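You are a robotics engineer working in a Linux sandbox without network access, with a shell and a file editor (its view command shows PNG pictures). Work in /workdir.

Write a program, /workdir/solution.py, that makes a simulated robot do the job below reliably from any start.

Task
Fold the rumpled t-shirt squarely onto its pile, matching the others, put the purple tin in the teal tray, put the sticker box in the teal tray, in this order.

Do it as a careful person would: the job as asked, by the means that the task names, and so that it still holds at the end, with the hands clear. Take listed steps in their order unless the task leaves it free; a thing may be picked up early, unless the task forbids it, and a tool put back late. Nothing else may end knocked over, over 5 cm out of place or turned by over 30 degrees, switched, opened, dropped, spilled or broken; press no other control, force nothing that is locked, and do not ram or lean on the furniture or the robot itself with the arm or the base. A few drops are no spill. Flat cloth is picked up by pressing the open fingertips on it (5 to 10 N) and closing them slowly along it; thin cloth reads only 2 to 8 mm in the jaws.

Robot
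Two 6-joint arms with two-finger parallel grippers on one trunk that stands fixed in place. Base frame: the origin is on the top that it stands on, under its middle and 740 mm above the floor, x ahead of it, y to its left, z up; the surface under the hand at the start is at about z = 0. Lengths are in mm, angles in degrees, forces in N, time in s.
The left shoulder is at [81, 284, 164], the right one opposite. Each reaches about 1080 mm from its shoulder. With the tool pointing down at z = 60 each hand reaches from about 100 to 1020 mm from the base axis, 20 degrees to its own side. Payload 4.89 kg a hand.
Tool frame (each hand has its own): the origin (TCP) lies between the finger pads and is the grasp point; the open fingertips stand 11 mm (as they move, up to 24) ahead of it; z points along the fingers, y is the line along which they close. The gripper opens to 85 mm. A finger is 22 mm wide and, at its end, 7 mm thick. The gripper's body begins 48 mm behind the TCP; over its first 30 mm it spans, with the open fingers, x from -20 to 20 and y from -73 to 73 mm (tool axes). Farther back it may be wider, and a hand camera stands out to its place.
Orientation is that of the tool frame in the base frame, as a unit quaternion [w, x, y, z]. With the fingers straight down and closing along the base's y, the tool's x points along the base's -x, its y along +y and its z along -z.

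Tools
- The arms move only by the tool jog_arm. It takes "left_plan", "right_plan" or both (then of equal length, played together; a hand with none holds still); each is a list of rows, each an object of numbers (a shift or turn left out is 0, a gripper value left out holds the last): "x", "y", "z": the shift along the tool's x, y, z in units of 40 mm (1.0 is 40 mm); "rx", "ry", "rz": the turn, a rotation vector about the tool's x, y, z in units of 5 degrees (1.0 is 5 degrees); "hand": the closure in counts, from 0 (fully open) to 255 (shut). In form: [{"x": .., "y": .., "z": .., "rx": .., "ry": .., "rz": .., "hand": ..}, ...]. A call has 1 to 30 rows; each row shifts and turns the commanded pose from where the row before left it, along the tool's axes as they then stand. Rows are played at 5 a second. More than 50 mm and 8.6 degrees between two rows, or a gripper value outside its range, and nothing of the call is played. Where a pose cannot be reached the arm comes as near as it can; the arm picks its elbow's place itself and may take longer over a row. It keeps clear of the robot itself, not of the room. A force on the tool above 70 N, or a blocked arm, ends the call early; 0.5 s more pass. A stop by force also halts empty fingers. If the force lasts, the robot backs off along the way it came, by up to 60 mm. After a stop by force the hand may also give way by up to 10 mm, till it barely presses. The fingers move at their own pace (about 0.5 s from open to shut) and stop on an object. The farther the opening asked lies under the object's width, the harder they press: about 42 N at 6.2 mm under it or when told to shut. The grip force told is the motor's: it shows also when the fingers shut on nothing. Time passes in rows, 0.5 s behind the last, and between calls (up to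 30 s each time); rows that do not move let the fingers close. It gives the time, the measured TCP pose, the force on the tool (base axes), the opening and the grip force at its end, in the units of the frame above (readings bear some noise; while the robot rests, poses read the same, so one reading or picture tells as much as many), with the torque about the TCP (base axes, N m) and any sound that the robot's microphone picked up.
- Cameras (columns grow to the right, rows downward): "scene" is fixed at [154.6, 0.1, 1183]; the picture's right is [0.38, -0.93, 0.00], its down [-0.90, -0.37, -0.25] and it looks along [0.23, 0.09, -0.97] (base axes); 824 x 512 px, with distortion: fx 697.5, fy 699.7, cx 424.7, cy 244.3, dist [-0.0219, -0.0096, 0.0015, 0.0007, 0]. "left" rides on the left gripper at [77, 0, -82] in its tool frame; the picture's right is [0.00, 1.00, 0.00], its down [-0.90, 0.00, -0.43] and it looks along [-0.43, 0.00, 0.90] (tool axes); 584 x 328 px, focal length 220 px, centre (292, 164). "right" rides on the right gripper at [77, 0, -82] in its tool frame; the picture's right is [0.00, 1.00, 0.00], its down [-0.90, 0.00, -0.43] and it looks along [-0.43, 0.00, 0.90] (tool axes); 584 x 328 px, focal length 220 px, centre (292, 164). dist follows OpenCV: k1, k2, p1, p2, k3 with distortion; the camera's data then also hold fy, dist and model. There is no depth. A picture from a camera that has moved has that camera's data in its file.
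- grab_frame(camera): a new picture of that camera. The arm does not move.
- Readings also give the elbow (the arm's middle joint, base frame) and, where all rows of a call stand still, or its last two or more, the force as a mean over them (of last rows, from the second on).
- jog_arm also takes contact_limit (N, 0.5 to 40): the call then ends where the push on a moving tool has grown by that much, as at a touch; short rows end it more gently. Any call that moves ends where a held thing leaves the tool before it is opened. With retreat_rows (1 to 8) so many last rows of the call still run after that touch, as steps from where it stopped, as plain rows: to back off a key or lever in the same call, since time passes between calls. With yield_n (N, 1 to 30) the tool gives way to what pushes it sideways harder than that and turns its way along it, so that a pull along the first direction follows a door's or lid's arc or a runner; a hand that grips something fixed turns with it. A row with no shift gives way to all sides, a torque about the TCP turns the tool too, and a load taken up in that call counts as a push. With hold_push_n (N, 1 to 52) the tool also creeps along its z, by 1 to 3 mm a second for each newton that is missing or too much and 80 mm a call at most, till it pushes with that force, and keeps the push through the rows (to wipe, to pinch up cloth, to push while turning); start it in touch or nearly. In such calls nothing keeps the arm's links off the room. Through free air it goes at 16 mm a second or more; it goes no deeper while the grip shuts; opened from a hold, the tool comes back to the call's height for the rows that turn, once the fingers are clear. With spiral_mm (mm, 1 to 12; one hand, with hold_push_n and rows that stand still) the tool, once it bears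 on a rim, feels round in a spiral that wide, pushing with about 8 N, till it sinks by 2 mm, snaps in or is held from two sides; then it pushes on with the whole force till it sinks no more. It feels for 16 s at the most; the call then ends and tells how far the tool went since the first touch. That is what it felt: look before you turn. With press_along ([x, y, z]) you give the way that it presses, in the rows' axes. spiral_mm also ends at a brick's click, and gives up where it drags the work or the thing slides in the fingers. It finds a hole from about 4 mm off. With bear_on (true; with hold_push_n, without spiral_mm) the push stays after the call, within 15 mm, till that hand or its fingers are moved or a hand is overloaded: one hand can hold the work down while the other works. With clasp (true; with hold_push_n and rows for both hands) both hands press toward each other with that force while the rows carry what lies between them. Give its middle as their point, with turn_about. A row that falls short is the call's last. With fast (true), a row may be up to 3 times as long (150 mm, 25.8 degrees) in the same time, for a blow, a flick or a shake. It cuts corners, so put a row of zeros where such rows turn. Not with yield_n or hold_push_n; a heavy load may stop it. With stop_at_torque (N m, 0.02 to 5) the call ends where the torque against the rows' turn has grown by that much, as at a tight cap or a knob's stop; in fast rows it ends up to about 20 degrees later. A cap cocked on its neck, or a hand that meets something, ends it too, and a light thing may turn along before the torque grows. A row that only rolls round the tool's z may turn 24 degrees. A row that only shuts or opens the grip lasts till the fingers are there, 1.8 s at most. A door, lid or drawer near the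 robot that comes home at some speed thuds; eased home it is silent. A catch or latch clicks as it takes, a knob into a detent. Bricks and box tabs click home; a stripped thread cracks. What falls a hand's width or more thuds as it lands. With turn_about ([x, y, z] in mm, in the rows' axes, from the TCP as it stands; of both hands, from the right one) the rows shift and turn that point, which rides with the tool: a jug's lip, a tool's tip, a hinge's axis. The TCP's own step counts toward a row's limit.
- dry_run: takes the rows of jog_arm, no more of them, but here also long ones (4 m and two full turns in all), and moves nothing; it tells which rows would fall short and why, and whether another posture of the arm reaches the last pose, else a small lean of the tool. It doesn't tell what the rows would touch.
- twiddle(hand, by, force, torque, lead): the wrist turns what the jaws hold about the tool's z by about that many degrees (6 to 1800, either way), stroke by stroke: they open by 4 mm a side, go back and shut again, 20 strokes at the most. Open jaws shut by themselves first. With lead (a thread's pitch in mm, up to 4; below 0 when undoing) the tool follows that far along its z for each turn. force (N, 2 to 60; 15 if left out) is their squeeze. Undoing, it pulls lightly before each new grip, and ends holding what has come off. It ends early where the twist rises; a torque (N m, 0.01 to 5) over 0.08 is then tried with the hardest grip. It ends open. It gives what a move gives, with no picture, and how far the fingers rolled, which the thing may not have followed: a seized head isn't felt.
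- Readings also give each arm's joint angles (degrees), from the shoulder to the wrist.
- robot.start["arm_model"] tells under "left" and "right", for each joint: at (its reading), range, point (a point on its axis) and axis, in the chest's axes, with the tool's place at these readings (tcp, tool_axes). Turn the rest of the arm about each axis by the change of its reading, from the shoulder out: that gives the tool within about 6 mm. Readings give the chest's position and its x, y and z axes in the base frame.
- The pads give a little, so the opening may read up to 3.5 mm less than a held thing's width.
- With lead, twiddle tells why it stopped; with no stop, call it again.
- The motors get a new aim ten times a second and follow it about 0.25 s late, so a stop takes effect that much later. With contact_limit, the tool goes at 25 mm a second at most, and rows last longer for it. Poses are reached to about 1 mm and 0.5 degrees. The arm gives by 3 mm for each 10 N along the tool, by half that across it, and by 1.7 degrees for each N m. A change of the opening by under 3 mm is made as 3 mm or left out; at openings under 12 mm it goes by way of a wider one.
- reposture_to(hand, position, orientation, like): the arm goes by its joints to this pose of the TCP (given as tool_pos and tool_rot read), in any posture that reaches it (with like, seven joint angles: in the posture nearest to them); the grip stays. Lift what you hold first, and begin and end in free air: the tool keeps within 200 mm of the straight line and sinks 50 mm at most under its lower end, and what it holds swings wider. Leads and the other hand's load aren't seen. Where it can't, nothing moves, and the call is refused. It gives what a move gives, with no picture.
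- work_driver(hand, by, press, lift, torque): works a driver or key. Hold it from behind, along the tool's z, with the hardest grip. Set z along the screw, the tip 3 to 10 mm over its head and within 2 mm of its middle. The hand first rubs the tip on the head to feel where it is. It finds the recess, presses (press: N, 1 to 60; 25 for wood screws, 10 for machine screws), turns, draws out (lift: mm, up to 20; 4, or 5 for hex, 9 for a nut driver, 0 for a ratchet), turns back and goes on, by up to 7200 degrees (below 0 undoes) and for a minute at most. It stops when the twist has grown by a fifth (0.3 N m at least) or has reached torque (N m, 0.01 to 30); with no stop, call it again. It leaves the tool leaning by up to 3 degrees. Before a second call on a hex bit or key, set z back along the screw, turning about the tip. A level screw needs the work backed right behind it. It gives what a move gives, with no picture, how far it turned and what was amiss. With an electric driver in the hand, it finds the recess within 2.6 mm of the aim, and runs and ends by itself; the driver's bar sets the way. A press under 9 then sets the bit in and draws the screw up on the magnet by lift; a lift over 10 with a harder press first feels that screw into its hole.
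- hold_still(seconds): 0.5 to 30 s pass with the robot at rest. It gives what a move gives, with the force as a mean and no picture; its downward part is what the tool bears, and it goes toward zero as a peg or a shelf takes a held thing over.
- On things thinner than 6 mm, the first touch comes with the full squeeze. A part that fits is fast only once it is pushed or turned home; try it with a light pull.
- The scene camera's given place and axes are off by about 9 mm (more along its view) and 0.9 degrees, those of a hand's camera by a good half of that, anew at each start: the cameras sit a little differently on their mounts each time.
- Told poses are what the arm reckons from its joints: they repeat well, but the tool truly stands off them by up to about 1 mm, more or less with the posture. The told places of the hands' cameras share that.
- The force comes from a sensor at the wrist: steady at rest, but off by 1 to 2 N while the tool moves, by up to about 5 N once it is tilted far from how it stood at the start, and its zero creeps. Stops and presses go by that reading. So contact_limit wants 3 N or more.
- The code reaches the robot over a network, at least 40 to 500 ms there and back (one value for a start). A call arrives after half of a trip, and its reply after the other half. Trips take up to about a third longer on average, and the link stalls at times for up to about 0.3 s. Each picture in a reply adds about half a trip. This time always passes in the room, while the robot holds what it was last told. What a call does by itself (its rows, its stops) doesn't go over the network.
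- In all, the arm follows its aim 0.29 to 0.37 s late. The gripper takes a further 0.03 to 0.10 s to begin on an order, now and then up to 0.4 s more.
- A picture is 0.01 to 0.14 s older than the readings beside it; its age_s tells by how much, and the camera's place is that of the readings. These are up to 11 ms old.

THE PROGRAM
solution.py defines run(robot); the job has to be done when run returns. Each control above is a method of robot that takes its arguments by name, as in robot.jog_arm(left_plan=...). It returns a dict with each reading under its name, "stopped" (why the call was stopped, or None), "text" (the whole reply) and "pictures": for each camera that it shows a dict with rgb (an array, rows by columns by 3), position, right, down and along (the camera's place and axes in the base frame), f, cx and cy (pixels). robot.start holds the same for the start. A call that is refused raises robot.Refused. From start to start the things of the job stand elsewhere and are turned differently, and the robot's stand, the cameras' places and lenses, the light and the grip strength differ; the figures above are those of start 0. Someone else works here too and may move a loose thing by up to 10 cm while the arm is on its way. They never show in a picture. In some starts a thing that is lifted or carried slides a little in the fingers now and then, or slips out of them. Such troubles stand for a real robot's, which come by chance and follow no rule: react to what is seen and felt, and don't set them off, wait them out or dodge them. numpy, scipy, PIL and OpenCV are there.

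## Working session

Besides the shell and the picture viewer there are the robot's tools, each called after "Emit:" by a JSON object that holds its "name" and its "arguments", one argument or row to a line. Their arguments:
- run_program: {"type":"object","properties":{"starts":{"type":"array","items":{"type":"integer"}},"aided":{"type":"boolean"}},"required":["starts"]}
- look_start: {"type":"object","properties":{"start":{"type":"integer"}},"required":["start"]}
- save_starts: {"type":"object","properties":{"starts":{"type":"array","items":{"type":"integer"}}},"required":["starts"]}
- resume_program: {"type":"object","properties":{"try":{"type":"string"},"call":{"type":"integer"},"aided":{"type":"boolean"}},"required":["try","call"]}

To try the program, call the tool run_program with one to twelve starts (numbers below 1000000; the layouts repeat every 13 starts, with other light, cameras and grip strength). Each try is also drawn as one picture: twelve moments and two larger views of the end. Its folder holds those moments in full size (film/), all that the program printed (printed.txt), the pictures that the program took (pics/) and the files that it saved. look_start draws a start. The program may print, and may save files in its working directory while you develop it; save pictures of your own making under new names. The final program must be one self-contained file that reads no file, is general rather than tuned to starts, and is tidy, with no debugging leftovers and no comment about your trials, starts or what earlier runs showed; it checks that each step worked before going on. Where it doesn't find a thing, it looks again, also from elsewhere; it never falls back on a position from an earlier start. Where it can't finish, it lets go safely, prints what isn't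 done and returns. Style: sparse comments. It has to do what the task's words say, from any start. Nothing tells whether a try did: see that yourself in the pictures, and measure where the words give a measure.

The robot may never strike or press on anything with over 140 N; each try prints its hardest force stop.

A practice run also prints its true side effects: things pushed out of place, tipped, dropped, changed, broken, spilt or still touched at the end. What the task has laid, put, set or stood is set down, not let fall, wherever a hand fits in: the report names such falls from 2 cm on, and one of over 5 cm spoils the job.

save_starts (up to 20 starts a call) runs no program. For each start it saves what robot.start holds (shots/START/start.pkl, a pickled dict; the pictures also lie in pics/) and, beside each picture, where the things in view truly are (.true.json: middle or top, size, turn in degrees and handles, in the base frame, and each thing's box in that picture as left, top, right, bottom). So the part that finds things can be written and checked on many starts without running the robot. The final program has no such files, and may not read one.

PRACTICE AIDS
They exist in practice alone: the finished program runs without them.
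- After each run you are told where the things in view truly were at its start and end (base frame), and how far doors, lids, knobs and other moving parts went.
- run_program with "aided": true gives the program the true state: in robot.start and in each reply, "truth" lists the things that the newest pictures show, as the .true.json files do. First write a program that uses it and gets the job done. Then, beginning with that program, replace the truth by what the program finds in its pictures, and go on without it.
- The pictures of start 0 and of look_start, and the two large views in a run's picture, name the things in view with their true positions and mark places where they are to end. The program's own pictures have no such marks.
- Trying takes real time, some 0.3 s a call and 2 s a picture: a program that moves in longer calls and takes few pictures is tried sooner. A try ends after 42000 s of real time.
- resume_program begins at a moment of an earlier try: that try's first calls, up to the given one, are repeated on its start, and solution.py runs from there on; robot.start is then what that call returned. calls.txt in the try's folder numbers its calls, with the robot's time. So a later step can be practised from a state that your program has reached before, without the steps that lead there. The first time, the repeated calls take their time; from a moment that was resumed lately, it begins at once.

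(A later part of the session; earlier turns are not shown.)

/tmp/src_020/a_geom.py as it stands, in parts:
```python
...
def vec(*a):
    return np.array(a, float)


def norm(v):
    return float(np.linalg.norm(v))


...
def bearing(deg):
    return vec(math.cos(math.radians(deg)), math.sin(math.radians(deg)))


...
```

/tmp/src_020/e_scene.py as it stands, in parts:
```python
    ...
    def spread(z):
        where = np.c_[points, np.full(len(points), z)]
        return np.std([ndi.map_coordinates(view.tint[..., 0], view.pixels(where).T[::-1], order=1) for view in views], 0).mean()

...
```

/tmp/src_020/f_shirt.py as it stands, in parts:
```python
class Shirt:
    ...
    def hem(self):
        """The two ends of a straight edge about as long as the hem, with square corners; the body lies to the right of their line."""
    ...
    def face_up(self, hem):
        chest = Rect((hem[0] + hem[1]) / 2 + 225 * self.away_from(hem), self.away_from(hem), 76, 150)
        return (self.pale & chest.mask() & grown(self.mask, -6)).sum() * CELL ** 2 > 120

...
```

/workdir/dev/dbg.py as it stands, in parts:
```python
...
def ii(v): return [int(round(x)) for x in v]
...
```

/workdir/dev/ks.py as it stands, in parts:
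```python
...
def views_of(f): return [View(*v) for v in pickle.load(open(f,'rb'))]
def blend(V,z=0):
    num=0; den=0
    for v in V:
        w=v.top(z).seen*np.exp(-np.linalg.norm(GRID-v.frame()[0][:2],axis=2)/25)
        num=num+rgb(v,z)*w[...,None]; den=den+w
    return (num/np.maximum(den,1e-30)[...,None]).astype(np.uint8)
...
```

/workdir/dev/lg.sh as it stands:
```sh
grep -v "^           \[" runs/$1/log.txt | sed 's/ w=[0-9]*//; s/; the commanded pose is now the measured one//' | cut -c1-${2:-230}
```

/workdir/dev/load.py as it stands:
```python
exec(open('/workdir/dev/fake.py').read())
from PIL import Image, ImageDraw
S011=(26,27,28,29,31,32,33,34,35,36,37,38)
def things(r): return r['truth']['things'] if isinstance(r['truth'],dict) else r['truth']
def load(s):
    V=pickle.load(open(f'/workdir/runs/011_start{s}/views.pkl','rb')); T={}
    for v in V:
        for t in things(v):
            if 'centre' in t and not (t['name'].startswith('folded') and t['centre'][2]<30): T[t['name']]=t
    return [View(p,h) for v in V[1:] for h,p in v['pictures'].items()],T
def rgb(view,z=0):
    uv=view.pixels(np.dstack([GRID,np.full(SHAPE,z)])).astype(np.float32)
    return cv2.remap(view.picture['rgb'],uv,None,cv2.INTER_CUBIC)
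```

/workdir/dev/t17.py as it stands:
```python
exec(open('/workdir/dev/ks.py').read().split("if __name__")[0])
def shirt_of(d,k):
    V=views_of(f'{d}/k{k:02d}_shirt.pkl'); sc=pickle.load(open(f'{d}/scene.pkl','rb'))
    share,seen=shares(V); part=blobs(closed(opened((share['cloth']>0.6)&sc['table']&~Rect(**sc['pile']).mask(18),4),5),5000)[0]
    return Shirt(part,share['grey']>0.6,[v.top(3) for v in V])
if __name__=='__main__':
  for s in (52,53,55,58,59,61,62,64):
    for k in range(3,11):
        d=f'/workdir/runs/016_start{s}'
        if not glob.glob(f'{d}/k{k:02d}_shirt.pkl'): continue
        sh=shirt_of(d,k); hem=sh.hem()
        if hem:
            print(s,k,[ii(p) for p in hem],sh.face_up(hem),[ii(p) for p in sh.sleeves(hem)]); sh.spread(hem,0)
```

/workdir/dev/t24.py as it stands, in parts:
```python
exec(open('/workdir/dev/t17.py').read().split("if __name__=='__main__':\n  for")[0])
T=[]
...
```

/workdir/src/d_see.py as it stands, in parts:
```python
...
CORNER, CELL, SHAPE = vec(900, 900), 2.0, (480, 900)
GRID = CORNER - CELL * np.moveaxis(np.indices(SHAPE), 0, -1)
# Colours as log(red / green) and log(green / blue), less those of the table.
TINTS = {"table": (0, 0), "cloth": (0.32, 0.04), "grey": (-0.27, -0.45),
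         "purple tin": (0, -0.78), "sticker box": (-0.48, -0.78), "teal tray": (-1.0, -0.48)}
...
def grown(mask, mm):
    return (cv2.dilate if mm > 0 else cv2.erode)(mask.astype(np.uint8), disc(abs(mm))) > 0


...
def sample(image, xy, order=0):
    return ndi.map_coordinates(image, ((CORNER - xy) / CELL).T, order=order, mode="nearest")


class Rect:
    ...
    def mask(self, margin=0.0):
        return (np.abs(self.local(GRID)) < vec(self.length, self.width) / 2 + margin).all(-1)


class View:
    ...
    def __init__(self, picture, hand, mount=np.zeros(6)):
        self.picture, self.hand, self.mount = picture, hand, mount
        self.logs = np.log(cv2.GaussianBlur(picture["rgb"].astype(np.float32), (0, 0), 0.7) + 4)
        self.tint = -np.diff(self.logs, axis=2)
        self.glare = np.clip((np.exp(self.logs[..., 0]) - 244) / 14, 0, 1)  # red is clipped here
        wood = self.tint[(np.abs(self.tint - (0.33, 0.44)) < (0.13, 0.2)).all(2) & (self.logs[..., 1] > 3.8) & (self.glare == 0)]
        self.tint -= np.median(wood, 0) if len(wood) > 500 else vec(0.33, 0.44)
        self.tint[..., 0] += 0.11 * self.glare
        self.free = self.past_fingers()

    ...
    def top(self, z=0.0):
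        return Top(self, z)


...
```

View /workdir/pics/v.png

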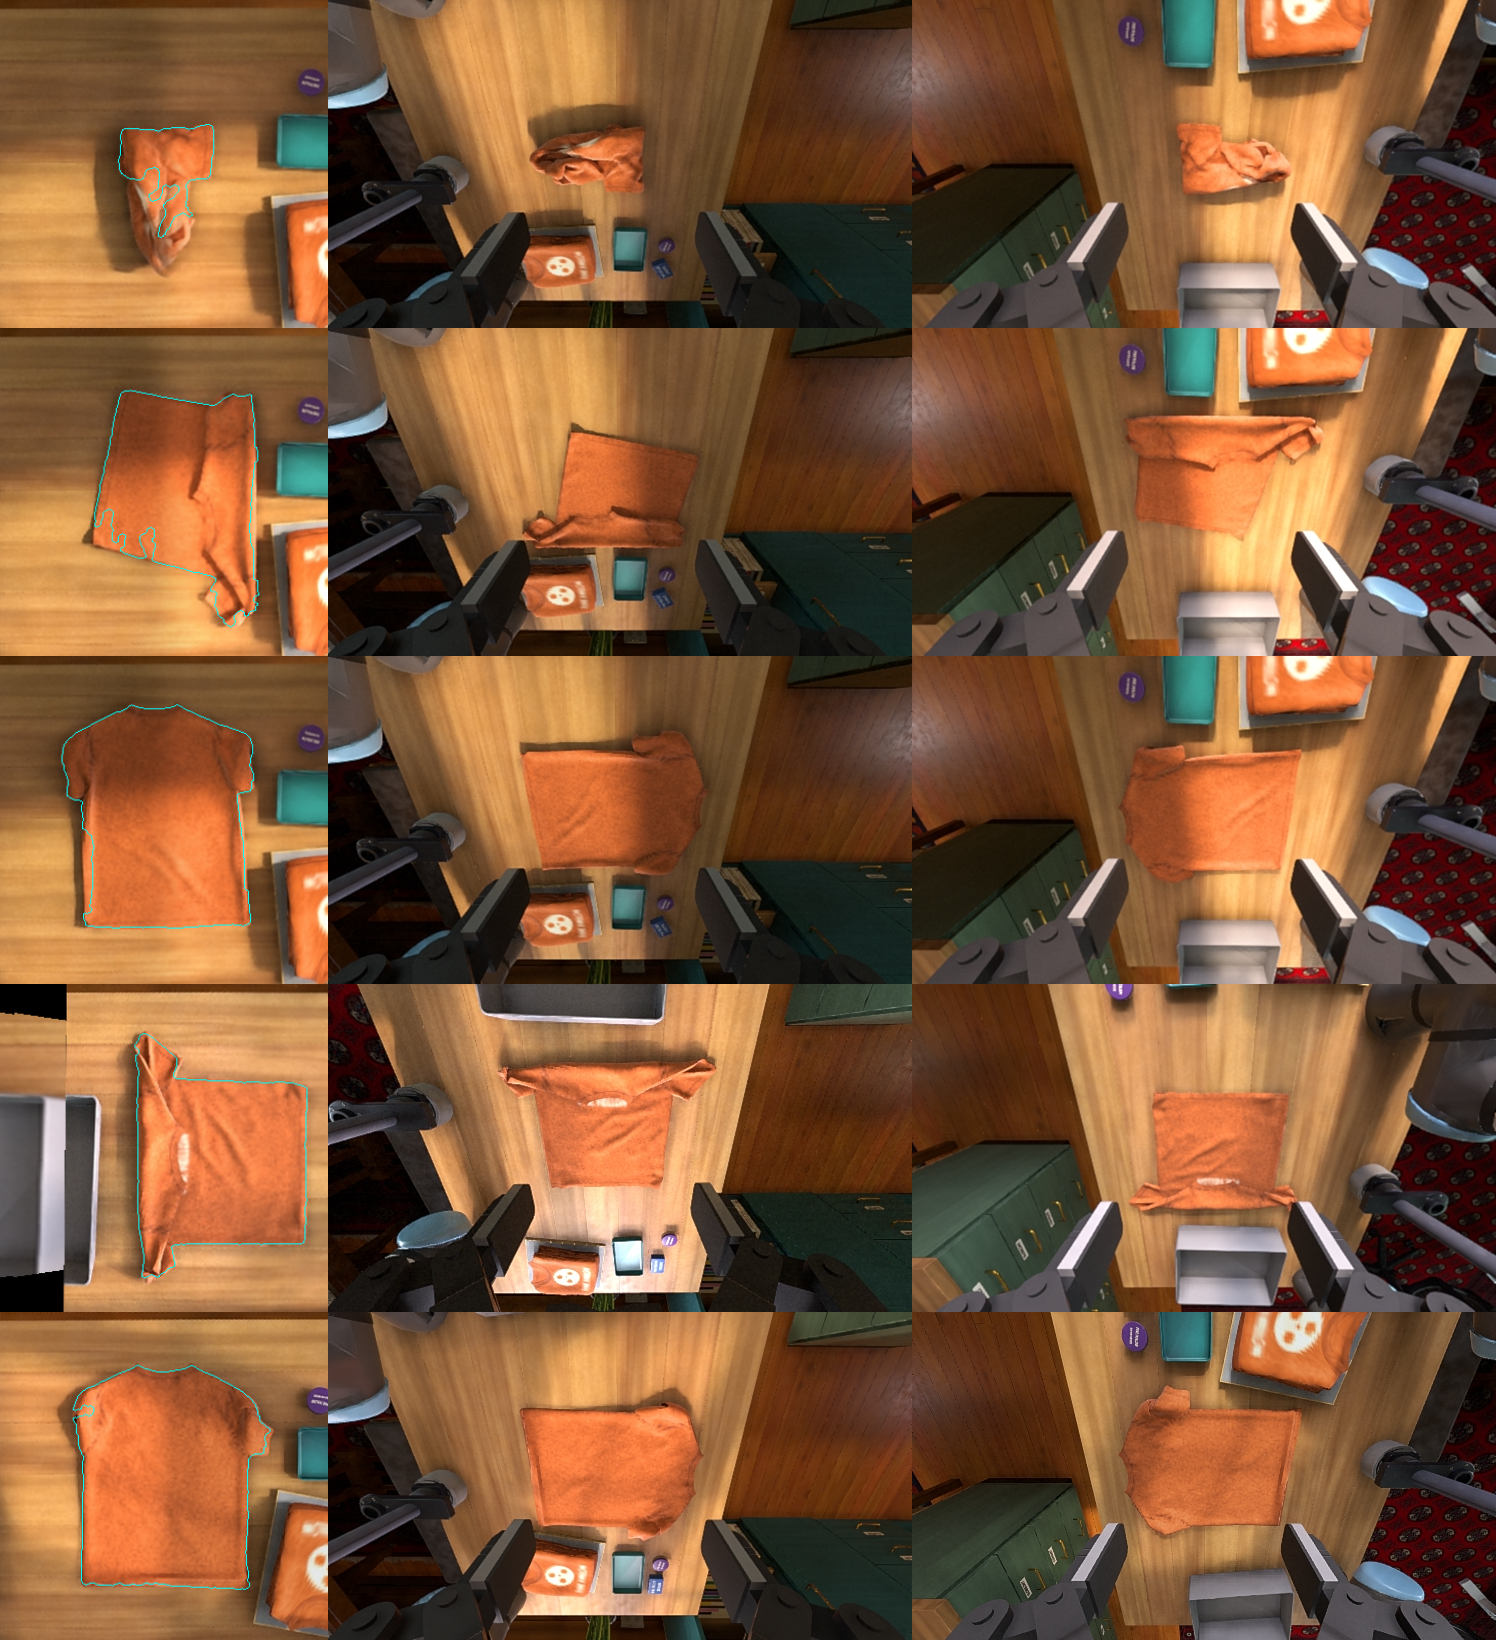

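```bash
cd /workdir; python3 dev/t27.py 020_78:3 020_78:7 020_78:11 016_59:5 016_53:6 020_79:6 020_81:5 020_82:8 020_85:6 020_86:6 019_75:3 019_66:5 && echo ok
```

```text
ok
```

View /workdir/pics/v.png

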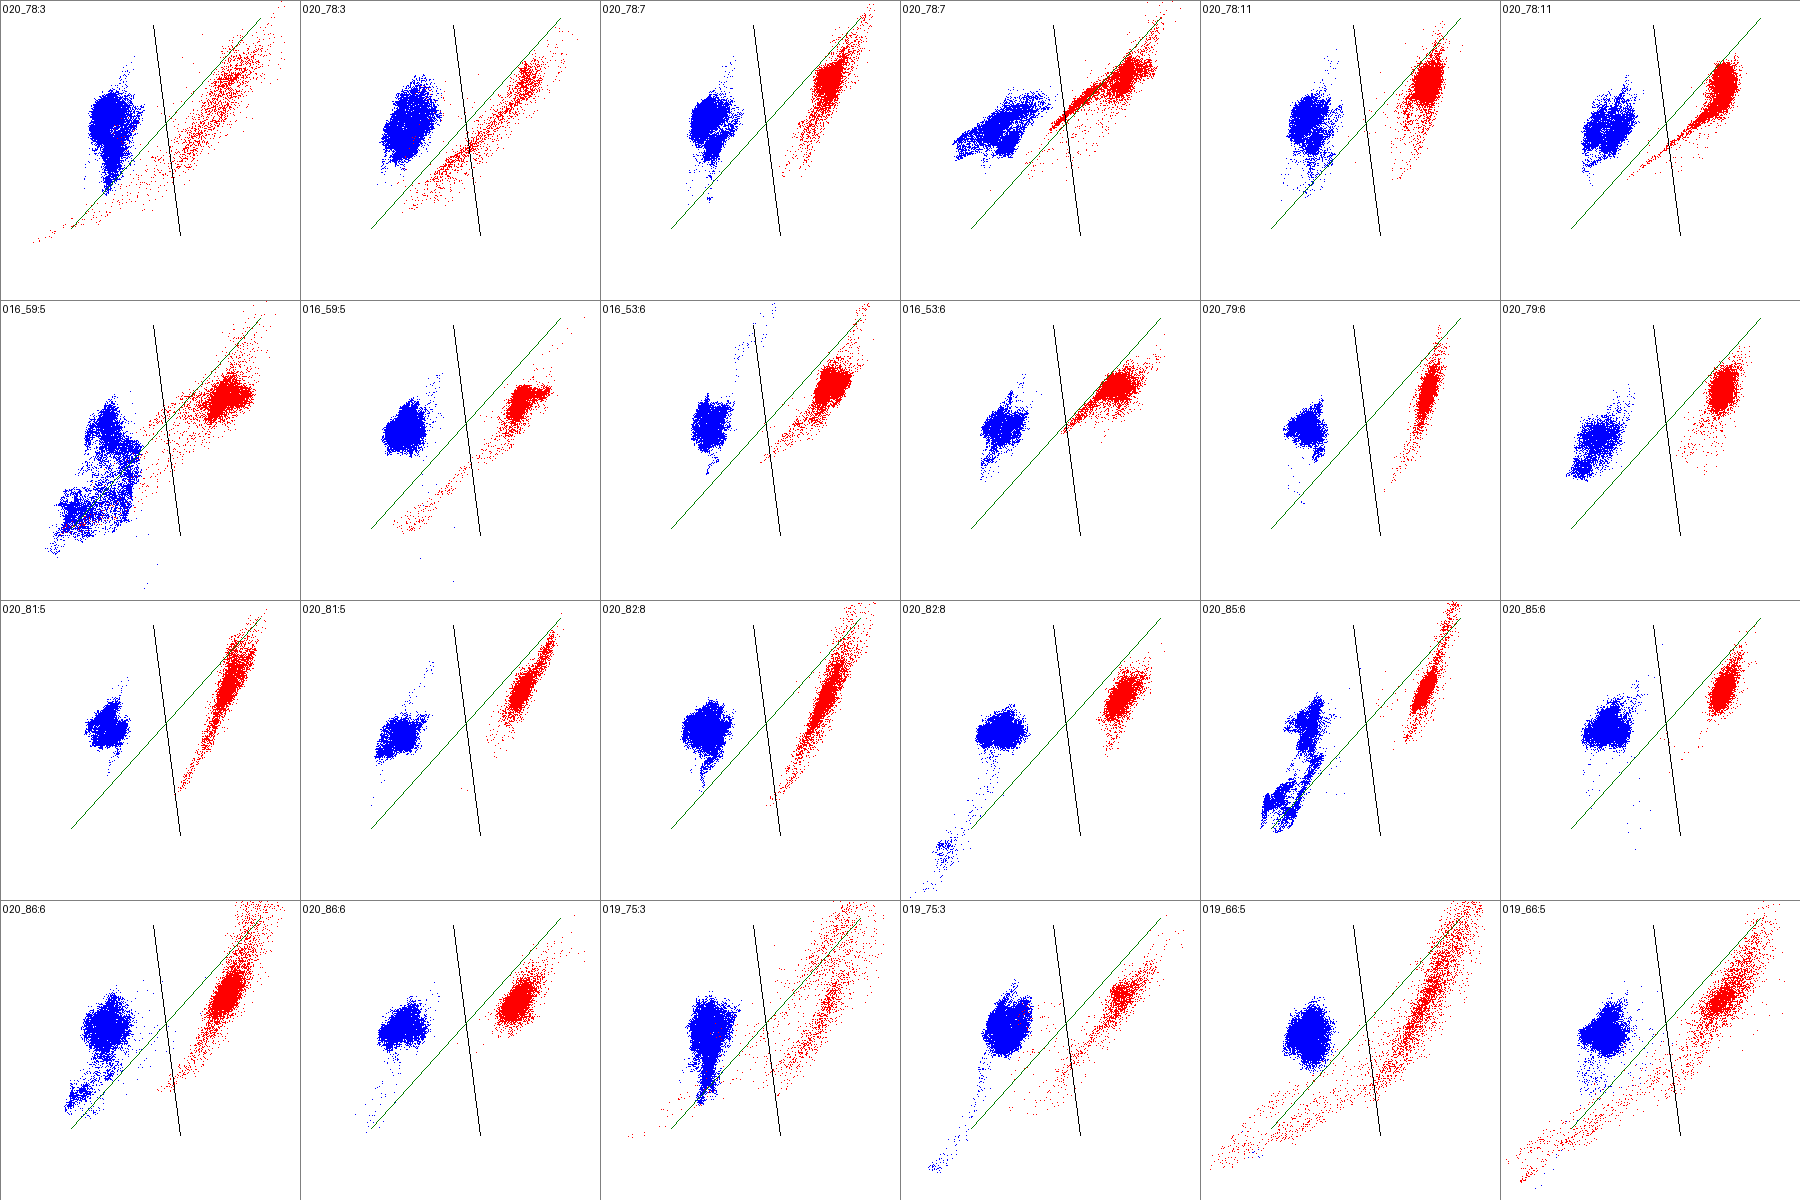

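```bash
cd /workdir; sed -i 's/"cloth": (0.32, 0.04)/"cloth": (0.27, -0.09)/; s|(np.exp(self.logs\[..., 0\]) - 244) / 14, 0, 1)|(np.exp(self.logs[..., 0]) - 228) / 26, 0, 1)|' src/d_see.py; grep -n "glare =\|\"cloth\":" src/d_see.py
cat > dev/t28.py <<'E'
exec(open('/workdir/dev/t17.py').read().split("if __name__=='__main__':\n  for")[0])
T=[]
for item in sys.argv[1:]:
    d,k=item.split(':'); d='/workdir/runs/'+d.replace('_','_start'); k=int(k)
    V=views_of(f'{d}/k{k:02d}_shirt.pkl'); sh=shirt_of(d,k); sc=pickle.load(open(f'{d}/scene.pkl','rb'))
    im=blend(V).copy(); m=sh.mask&~grown(sh.mask,-2); im[m]=(0,255,255); im[sh.pale&grown(sh.mask,-6)]=(0,0,255)
    r,c=((CORNER-vec(440,sc['middle']))/CELL).astype(int)
    T.append(im[r-150:r+150,c-150:c+150]); hem=sh.hem(); print(item,sh.area,hem and ([ii(p) for p in hem],sh.face_up(hem)))
    if hem: sh.spread(hem,0)
T+=[T[0]*0]*(-len(T)%5)
Image.fromarray(np.vstack([np.hstack(T[i:i+5]) for i in range(0,len(T),5)])).save('/workdir/pics/v.png')
E
python3 dev/t28.py 020_78:2 020_78:3 020_78:4 020_78:6 020_78:7 020_78:11 016_59:5 016_53:6 020_79:6 020_85:6 020_86:6 019_75:3 019_66:5 020_80:7 020_84:8
```

```text
6:TINTS = {"table": (0, 0), "cloth": (0.27, -0.09), "grey": (-0.27, -0.45),
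80:        self.glare = np.clip((np.exp(self.logs[..., 0]) - 228) / 26, 0, 1)  # red is clipped here
81:        wood = self.tint[(np.abs(self.tint - (0.33, 0.44)) < (0.13, 0.2)).all(2) & (self.logs[..., 1] > 3.8) & (self.glare == 0)]
020_78:2 27892.0 None
020_78:3 30840.0 None
020_78:4 52608.0 None
020_78:6 131260.0 ([[238, -142], [219, 140]], np.False_)
spread [229, -1] 8.3 L 432 W 282 neck 34 full 0.993 sleeves 175 creased 0.24 slack 0
020_78:7 98796.0 None
020_78:11 135816.0 ([[240, -125], [234, 190]], np.False_)
spread [237, 33] 4.1 L 430 W 316 neck 22 full 0.998 sleeves 173 creased 0.014 slack 0
016_59:5 115016.0 ([[559, -237], [257, -232]], np.True_)
spread [408, -234] 89.0 L 330 W 302 neck 0 full 1.0 sleeves 234 creased 0.172 slack 0
016_53:6 138948.0 ([[225, -124], [229, 197]], np.False_)
spread [227, 37] 0.3 L 430 W 321 neck 7 full 1.0 sleeves 187 creased 0.024 slack 0
020_79:6 142268.0 ([[220, -102], [215, 205]], np.False_)
spread [217, 51] 1.3 L 436 W 308 neck 3 full 0.995 sleeves 211 creased 0.0 slack 0
020_85:6 138536.0 ([[226, -264], [228, 46]], np.False_)
spread [227, -109] -0.8 L 435 W 311 neck -3 full 1.0 sleeves 197 creased 0.0 slack 0
020_86:6 145624.0 ([[223, -78], [247, 226]], np.False_)
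spread [235, 74] -4.3 L 439 W 305 neck 1 full 1.0 sleeves 236 creased 0.103 slack 0
019_75:3 29272.0 None
019_66:5 76060.0 None
020_80:7 133204.0 ([[607, 180], [630, -109]], np.True_)
spread [618, 36] -177.5 L 420 W 290 neck -15 full 1.0 sleeves 158 creased 0.095 slack 0
020_84:8 111180.0 ([[553, -250], [251, -252]], np.True_)
spread [402, -251] 90.4 L 318 W 302 neck 0 full 1.0 sleeves 244 creased 0.049 slack 0
```

View /workdir/pics/v.png

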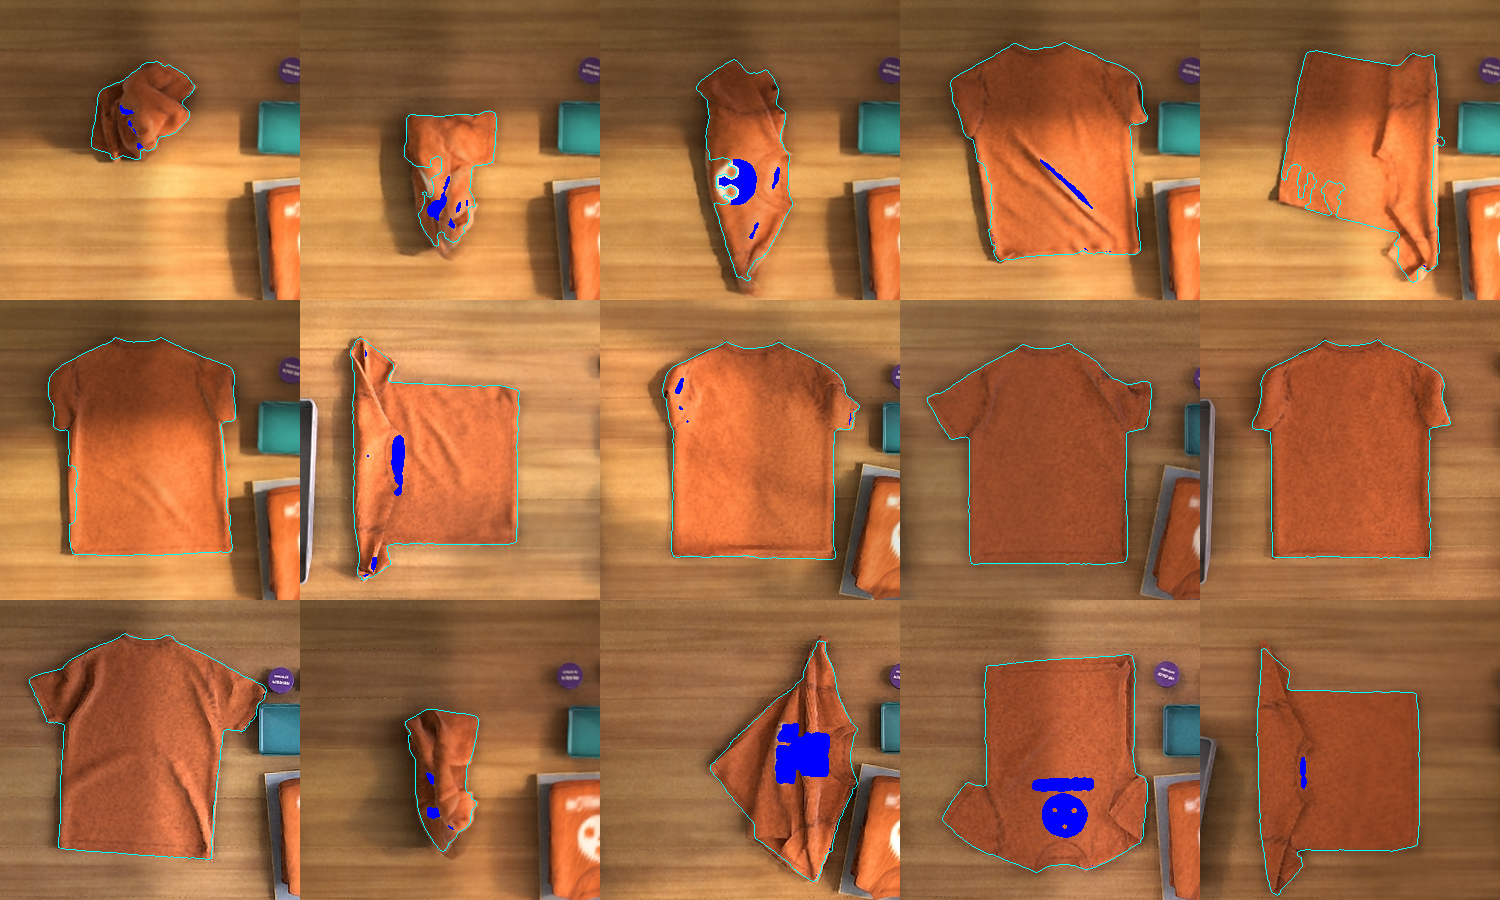

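```bash
cd /workdir; cat > dev/t29.py <<'E'
exec(open('/workdir/dev/ks.py').read().split("if __name__")[0])
import json
T=[]
for s in range(78,90):
    sc=pickle.load(open(f'/workdir/runs/020_start{s}/scene.pkl','rb'))
    im=np.zeros(SHAPE+(3,),np.uint8); im[...,0]=np.clip(sc['heights']*4,0,255)
    ts={}
    for f in glob.glob(f'/workdir/shots/{s%13}/pics/*.true.json'):
        t=json.load(open(f)); t=t['things'] if isinstance(t,dict) else t
        for x in t:
            if 'centre' in x and 'size' in x: ts[x['name'],x['centre'][2]]=x
    for x in ts.values():
        m=Rect(vec(*x['centre'][:2]),bearing(x['yaw']),*x['size'][:2]).mask()
        if 'tin' in x['name']: m=np.linalg.norm(GRID-x['centre'][:2],axis=2)<25
        im[m&~grown(m,-2)]=(0,255,255)
    r,c=((CORNER-vec(400,sc['right']-100))/CELL).astype(int); t=im[r-150:r+150,c-110:c+110].copy(); t[:,60]=90
    T.append(cv2.resize(t,(300,409),interpolation=cv2.INTER_AREA))
Image.fromarray(np.vstack([np.hstack(T[:6]),np.hstack(T[6:])])).save('/workdir/pics/v.png')
V=views_of('/workdir/runs/020_start78/k07_shirt.pkl')
for v in V:
    t=v.top(3); p=vec((350,130),(340,100),(370,150))
    print(v.hand,[sample(x.astype(float),p).round(2).tolist() for x in (t.trust,t.has['cloth'],t.tint[...,0]*10,t.tint[...,1]*10,rgb(v,3)[...,0])])
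E
python3 dev/t29.py
```

```text
left [[0.98, 1.0, 0.53], [1.0, 1.0, 1.0], [3.45, 3.44, 3.65], [1.87, 1.87, 1.76], [221.0, 222.0, 238.0]]
right [[0.2, 0.2, 0.2], [1.0, 1.0, 0.0], [1.77, 2.38, 1.3], [0.54, 1.07, 0.28], [254.0, 255.0, 255.0]]
```

View /workdir/pics/v.png

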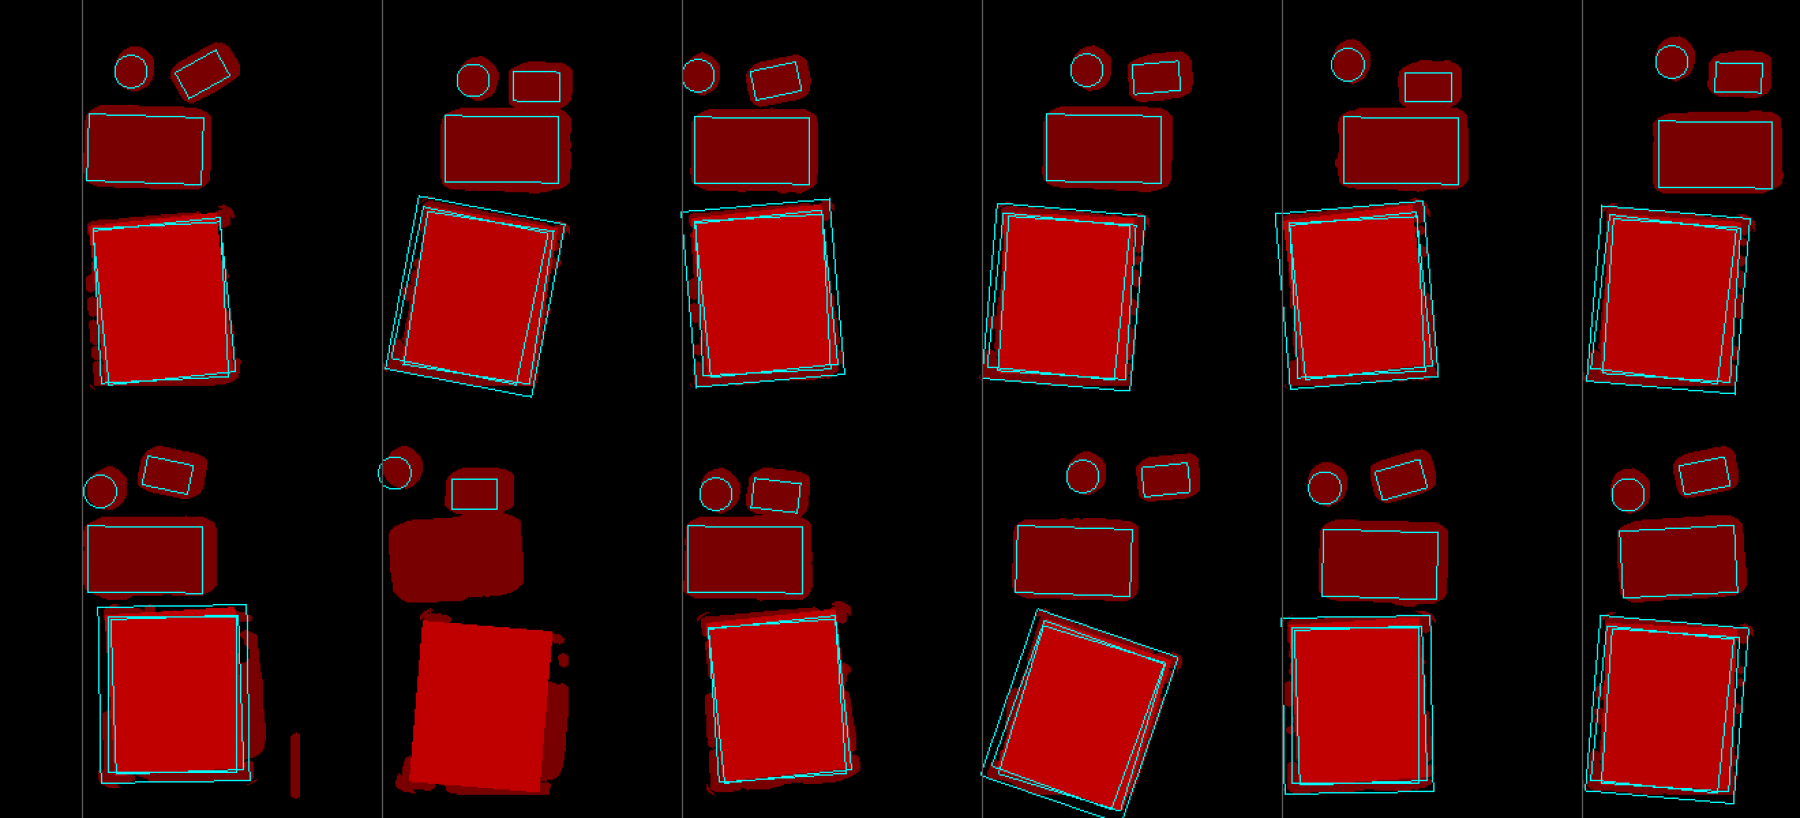

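```bash
cd /workdir; python3 - <<'E'
import glob,re
out=[]
for f in sorted(glob.glob('runs/0[12][90]_start*/log.txt')):
    L=[l for l in open(f) if l.startswith('    #')]
    for a,b in zip(L,L[1:]):
        if 'hold_push' in b:
            for m in re.finditer(r'([lr]) \[(.*?)\] e=\[(.*?)\] F=\[(.*?)\] g=([\d.]+)',a):
                F=eval(m[4]); n=sum(x*x for x in F)**.5
                out.append((round(n,1),f[5:16],a.split()[0],m[1],m[2],m[5]))
out.sort(reverse=True); print(len(out)); 
for o in out[:22]: print(o)
E
cat dev/t11.py; cat dev/e12.py; grep -E -A1 "^    #(15[5-9]|16[0-9]|17[0-3]) " runs/020_start81/log.txt | grep -v "^--" | sed 's/ w=[0-9]*//' | cut -c1-190
```

```text
406
(12.8, '020_start88', '#149', 'l', '574, -182, 36', '26.2')
(7.7, '020_start88', '#152', 'l', '576, -183, 33', '28.1')
(7.0, '020_start78', '#107', 'r', '516, -138, 29', '25.5')
(6.9, '020_start88', '#209', 'l', '203, 3, 28', '25.5')
(5.1, '020_start88', '#65', 'l', '500, 19, 31', '26.2')
(4.4, '020_start88', '#65', 'r', '198, -1, 32', '26.2')
(3.7, '020_start82', '#65', 'l', '488, 59, 31', '25.8')
(3.2, '019_start77', '#190', 'l', '531, 251, 28', '26.5')
(2.9, '020_start87', '#65', 'r', '164, 148, 32', '26.4')
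(2.9, '020_start82', '#65', 'r', '182, 40, 32', '26.2')
(2.9, '019_start72', '#167', 'r', '511, -273, 29', '25.6')
(2.8, '019_start74', '#65', 'r', '193, 130, 32', '25.9')
(2.6, '020_start87', '#65', 'l', '491, 149, 32', '26.4')
(2.6, '020_start82', '#90', 'r', '602, -63, 32', '26.2')
(2.6, '019_start76', '#185', 'l', '517, 230, 29', '26.0')
(2.5, '019_start72', '#167', 'l', '521, 75, 29', '26.4')
(2.4, '020_start80', '#88', 'r', '641, -98, 28', '26.2')
(2.4, '019_start69', '#87', 'l', '550, 14, 32', '26.5')
(2.3, '019_start70', '#165', 'r', '468, -105, 30', '25.5')
(2.2, '019_start77', '#65', 'l', '500, 93, 31', '26.5')
(2.2, '019_start70', '#165', 'l', '495, 246, 30', '25.5')
(2.2, '019_start66', '#107', 'r', '615, -88, 30', '26.4')
exec(open('/workdir/dev/load.py').read())
import sys
VERB=len(sys.argv)>2
LOGS=[]
def trace(*a):
    LOGS.append(' '.join(map(str,a)))
def scene_for(s):
    V,T=load(s); a=ghost(s%13)
    sc=Scene.__new__(Scene); sc.a=a
    m,table,sh,seen=pickle.load(open(f'/tmp/sv{s}.pkl','rb'))
    g=globals(); g['calibrate']=lambda v,t: m
    t=T['folded orange t-shirt']
    def fp(patch):
        sc.pile=Rect(vec(*t['centre'][:2]),bearing(t['yaw']-90),222,186,54); sc.heights[sc.pile.mask(5)]=54; return True
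    sc.find_pile=fp; assert sc.survey(V[:8])
    return sc,T
def home(sc): travel(sc.a,{h:(vec(450,min(sc.middle,120)+SIDE[h]*160,440),down(-90*SIDE[h]),85) for h in HANDS})
TEMPLATE=[(435,50),(415,88),(388,150),(340,215),(285,200),(290,157),(0,159)]
def synth(foot,ang,pts=None):
    pts=pts or TEMPLATE
    pts=pts+[(x,-y) for x,y in pts[::-1]]
    r=Rect(vec(*foot),bearing(ang),0,0); P=np.array([r.at(*p) for p in pts])
    m=cv2.fillPoly(np.zeros(SHAPE,np.uint8),[np.round((CORNER-P)/CELL)[:,::-1].astype(np.int32)],1)>0
    from types import SimpleNamespace as NS
    return Shirt(m,np.zeros(SHAPE,bool),[NS(seen=np.ones(SHAPE,bool),tint=np.zeros((*SHAPE,2)),light=np.zeros(SHAPE))])
def attempt(sc,name,f):
    del LOGS[:]; t0=time.time(); keepst=(dict(sc.a.aim),dict(sc.a.joints),dict(sc.a.opening))
    try: r=f(); home(sc); res='ok'
    except Trouble as e: res='FAIL '+str(e); r=None
    n=[l for l in LOGS if l.startswith('cannot')]
    if res!='ok' or n and VERB or len(n)>3: print(f'   {name}: {res} ({len(n)} no, {time.time()-t0:.0f}s)', [ii(x) for x in r] if isinstance(r,list) else '', ([x[7:70] for x in n[:12]] if VERB else sorted(set(x[7:50] for x in n))[:6]) if res!='ok' else '')
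    sc.a.aim,sc.a.joints,sc.a.opening=keepst
if __name__=='__main__':
  for s in map(int,sys.argv[1].split(',')):
    sc,T=scene_for(s); M=sc.middle; C=M
    print(s,s%13,'lane',sc.right,sc.left,'middle',M,C,{k:ii(v) for k,v in sc.seen_at.items()})
    home(sc)
    from types import SimpleNamespace as NS
    attempt(sc,'pile view',lambda: [travel(sc.a,{"right": (vec(*(sc.pile.centre + (155, side)), 340), down(0, 30, (-1, 0)), 85)}) for side in (-70,70)] and None)
    attempt(sc,'heap',lambda: drag_heap(sc,NS(centre=vec(*T['orange t-shirt']['centre'][:2]))))
    attempt(sc,'tip',lambda: drag_by(sc,[vec(560,C)]))
    attempt(sc,'tip near',lambda: drag_by(sc,[vec(190,C)]))
    attempt(sc,'off pile',lambda: drag_off_pile(sc))
    fake=NS(inside=lambda p,d:p)
    attempt(sc,'ends',lambda: lay_pair(sc,fake,[vec(200,C),vec(620,C)]))
    for sg in (1,-1):
        ways=ways_along(sc)
        for x in (200,650): attempt(sc,f'side{sg},{x}',lambda: lay_pair(sc,fake,[vec(420,M+sg*140),vec(x,np.clip(M-sg*150,sc.right+50,sc.left-50))]))
        for pr in (0,999):
            sh=synth((400,M+sg*165),-90*sg); sh.face_up=lambda hem: pr
            attempt(sc,f'hem{sg},{pr}',lambda: lay_by_hem(sc,sh,sh.hem()))
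    sh=synth((238,M),0); sh.face_up=lambda hem: True
    attempt(sc,'hem wrong',lambda: lay_by_hem(sc,sh,sh.hem()))
    attempt(sc,'sleeves',lambda: lay_pair(sc,sh,[vec(560,M+190),vec(560,M-190)]))
    sh.face_up=lambda hem: False
    attempt(sc,'hem again',lambda: lay_by_hem(sc,sh,sh.hem()))
    body=sh.spread(sh.hem(),0)
    for sd in (1,-1): attempt(sc,f'fold{sd}',lambda: fold_side(sc,sh,body,sd))
    st=synth((238,M),0,[(435,57),(420,89),(0,80)])
    attempt(sc,'hemfold',lambda: fold_hem(sc,st,Rect(vec(238+217,M),vec(1,0),435,178)))
    sc.look_at_pile=lambda c:None
    attempt(sc,"stack",lambda: stack(sc,Rect(vec(238+435-117,M),vec(1,0),234,176)))
    big=synth((238,M),0,[(435,57),(345,250),(275,208),(290,157),(0,159)])
    for sd in (1,-1): attempt(sc,f"bigfold{sd}",lambda: fold_side(sc,big,body,sd))
def shirt_onto_pile(scene):
    s = scene.shirt()
    trace('heap', s.centre, s.area)
    #156 t=258.3 n=8  | l [445, 150, 108] e=[-1, -1, -3] F=[0.5, 1.3, 0.1] g=38.0/0.0 | r [440, 12, 107] e=[0, 0, -4] F=[-0.4, 0.1, -0.1] g=38.0/0.0  
           [[619, 65, 14], [618, 86, 12], [513, 104, 13], [533, 22, 21]] [646, 72, 2] 0.25 41.0
    #157 t=259.4 n=2  | l [446, 150, 38] e=[-1, -1, -3] F=[0.3, 0.0, 1.2] g=38.0/0.3 | r [440, 12, 38] e=[0, -1, -4] F=[-0.5, 0.0, 0.8] g=38.0/0.0  
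           [[618, 64, 16], [617, 86, 12], [513, 104, 12], [532, 22, 21]] [646, 72, 2] 0.26 39.0
    #158 t=271.7 n=8 {'hold_push_n': 7} | l [446, 148, 33] e=[0, -3, -9] F=[0.7, 0.7, 7.3] g=8.8/19.6 | r [440, 10, 34] e=[0, -3, -7] F=[-1.3, -0.2, 7.4] g=8.1/18.9  
           [[606, 57, 19], [607, 85, 15], [506, 103, 13], [523, 21, 21]] [637, 68, 2] 0.25 39.0
    #159 t=274.4 n=10  | l [516, 146, 321] e=[0, -2, -3] F=[1.0, 0.8, -0.7] g=8.1/16.8 | r [510, 10, 321] e=[0, 0, -3] F=[-1.0, 0.0, -0.4] g=7.3/16.4  
           [[539, 17, 129], [534, 104, 127], [515, 107, 216], [532, 13, 179]] [514, 77, 79] 0.08 319.0
    #160 t=277.8 n=13  | l [217, -127, 316] e=[1, -3, -3] F=[1.5, -0.5, -1.8] g=7.5/14.8 | r [210, -262, 318] e=[0, 1, -1] F=[-1.9, 0.4, -1.4] g=6.8/14.7  
           [[201, -248, 122], [196, -163, 121], [188, -162, 212], [202, -257, 171]] [162, -195, 84] 0.09 315.0
    #161 t=279.5 n=5  | l [172, -150, 306] e=[1, -3, -4] F=[1.8, -1.0, -1.8] g=7.5/14.6 | r [166, -285, 309] e=[0, 0, -1] F=[-2.9, -0.1, -1.2] g=6.8/15.1  
           [[156, -270, 114], [152, -185, 112], [142, -183, 203], [157, -280, 162]] [119, -219, 76] 0.09 307.0
    #162 t=280.8 n=3  | l [172, -150, 306] e=[1, -3, -4] F=[1.3, -0.5, -1.7] g=7.5/14.4 | r [166, -285, 309] e=[1, 1, -1] F=[-3.2, -0.2, -1.2] g=6.8/15.3  
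           [[157, -269, 114], [153, -185, 112], [143, -183, 203], [157, -279, 162]] [123, -220, 76] 0.09 307.0
    #163 t=284.8 n=16  | l [383, -157, 82] e=[0, -1, -2] F=[-2.1, -1.2, 4.9] g=8.1/16.9 | r [378, -295, 84] e=[1, -1, 0] F=[-4.7, -0.2, 4.2] g=7.3/16.3  
           [[217, -275, 73], [217, -180, 68], [269, -182, 69], [234, -279, 63]] [154, -218, 55] 0.28 85.0
    #164 t=286.8 n=1  | l [384, -158, 83] e=[1, -2, -1] F=[1.5, -0.1, -1.2] g=29.6/0.0 | r [378, -295, 85] e=[1, 0, 1] F=[-1.8, -0.3, -0.6] g=29.9/0.2  
           [[215, -275, 73], [215, -180, 67], [268, -182, 70], [233, -278, 63]] [155, -218, 55] 0.28 88.0
    #165 t=287.9 n=2  | l [401, -147, 159] e=[1, -1, -4] F=[1.2, -0.2, -0.8] g=29.6/0.1 | r [394, -285, 162] e=[0, -1, -1] F=[-1.5, -0.1, -1.0] g=29.9/0.1  
           [[215, -275, 73], [215, -180, 67], [268, -182, 70], [233, -278, 63]] [155, -218, 55] 0.28 88.0
    #168 t=289.0 n=1  | l [400, -147, 166] e=[1, -1, -4] F=[1.6, -0.5, -0.8] g=29.6/0.1  
           [[215, -275, 73], [215, -180, 67], [268, -182, 70], [233, -278, 63]] [155, -218, 55] 0.28 88.0
    #169 t=292.3 n=13  | l [399, 282, 468] e=[-1, -3, -2] F=[0.3, 0.4, 0.4] g=29.6/0.1  
           [[215, -275, 73], [215, -180, 67], [268, -182, 70], [233, -278, 63]] [155, -218, 55] 0.28 88.0
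    #170 t=295.8 n=14  | r [424, -294, 339] e=[1, 1, -1] F=[-1.4, 0.0, -0.8] g=84.8/0.0  
           [[215, -275, 73], [215, -180, 67], [268, -182, 70], [233, -278, 63]] [155, -218, 55] 0.28 88.0
    #173 t=297.7 n=5  | r [422, -154, 338] e=[0, 1, -2] F=[-1.1, 0.0, -1.1] g=84.8/0.2  
           [[215, -275, 73], [215, -180, 67], [268, -182, 70], [233, -278, 63]] [155, -218, 55] 0.28 88.0
```

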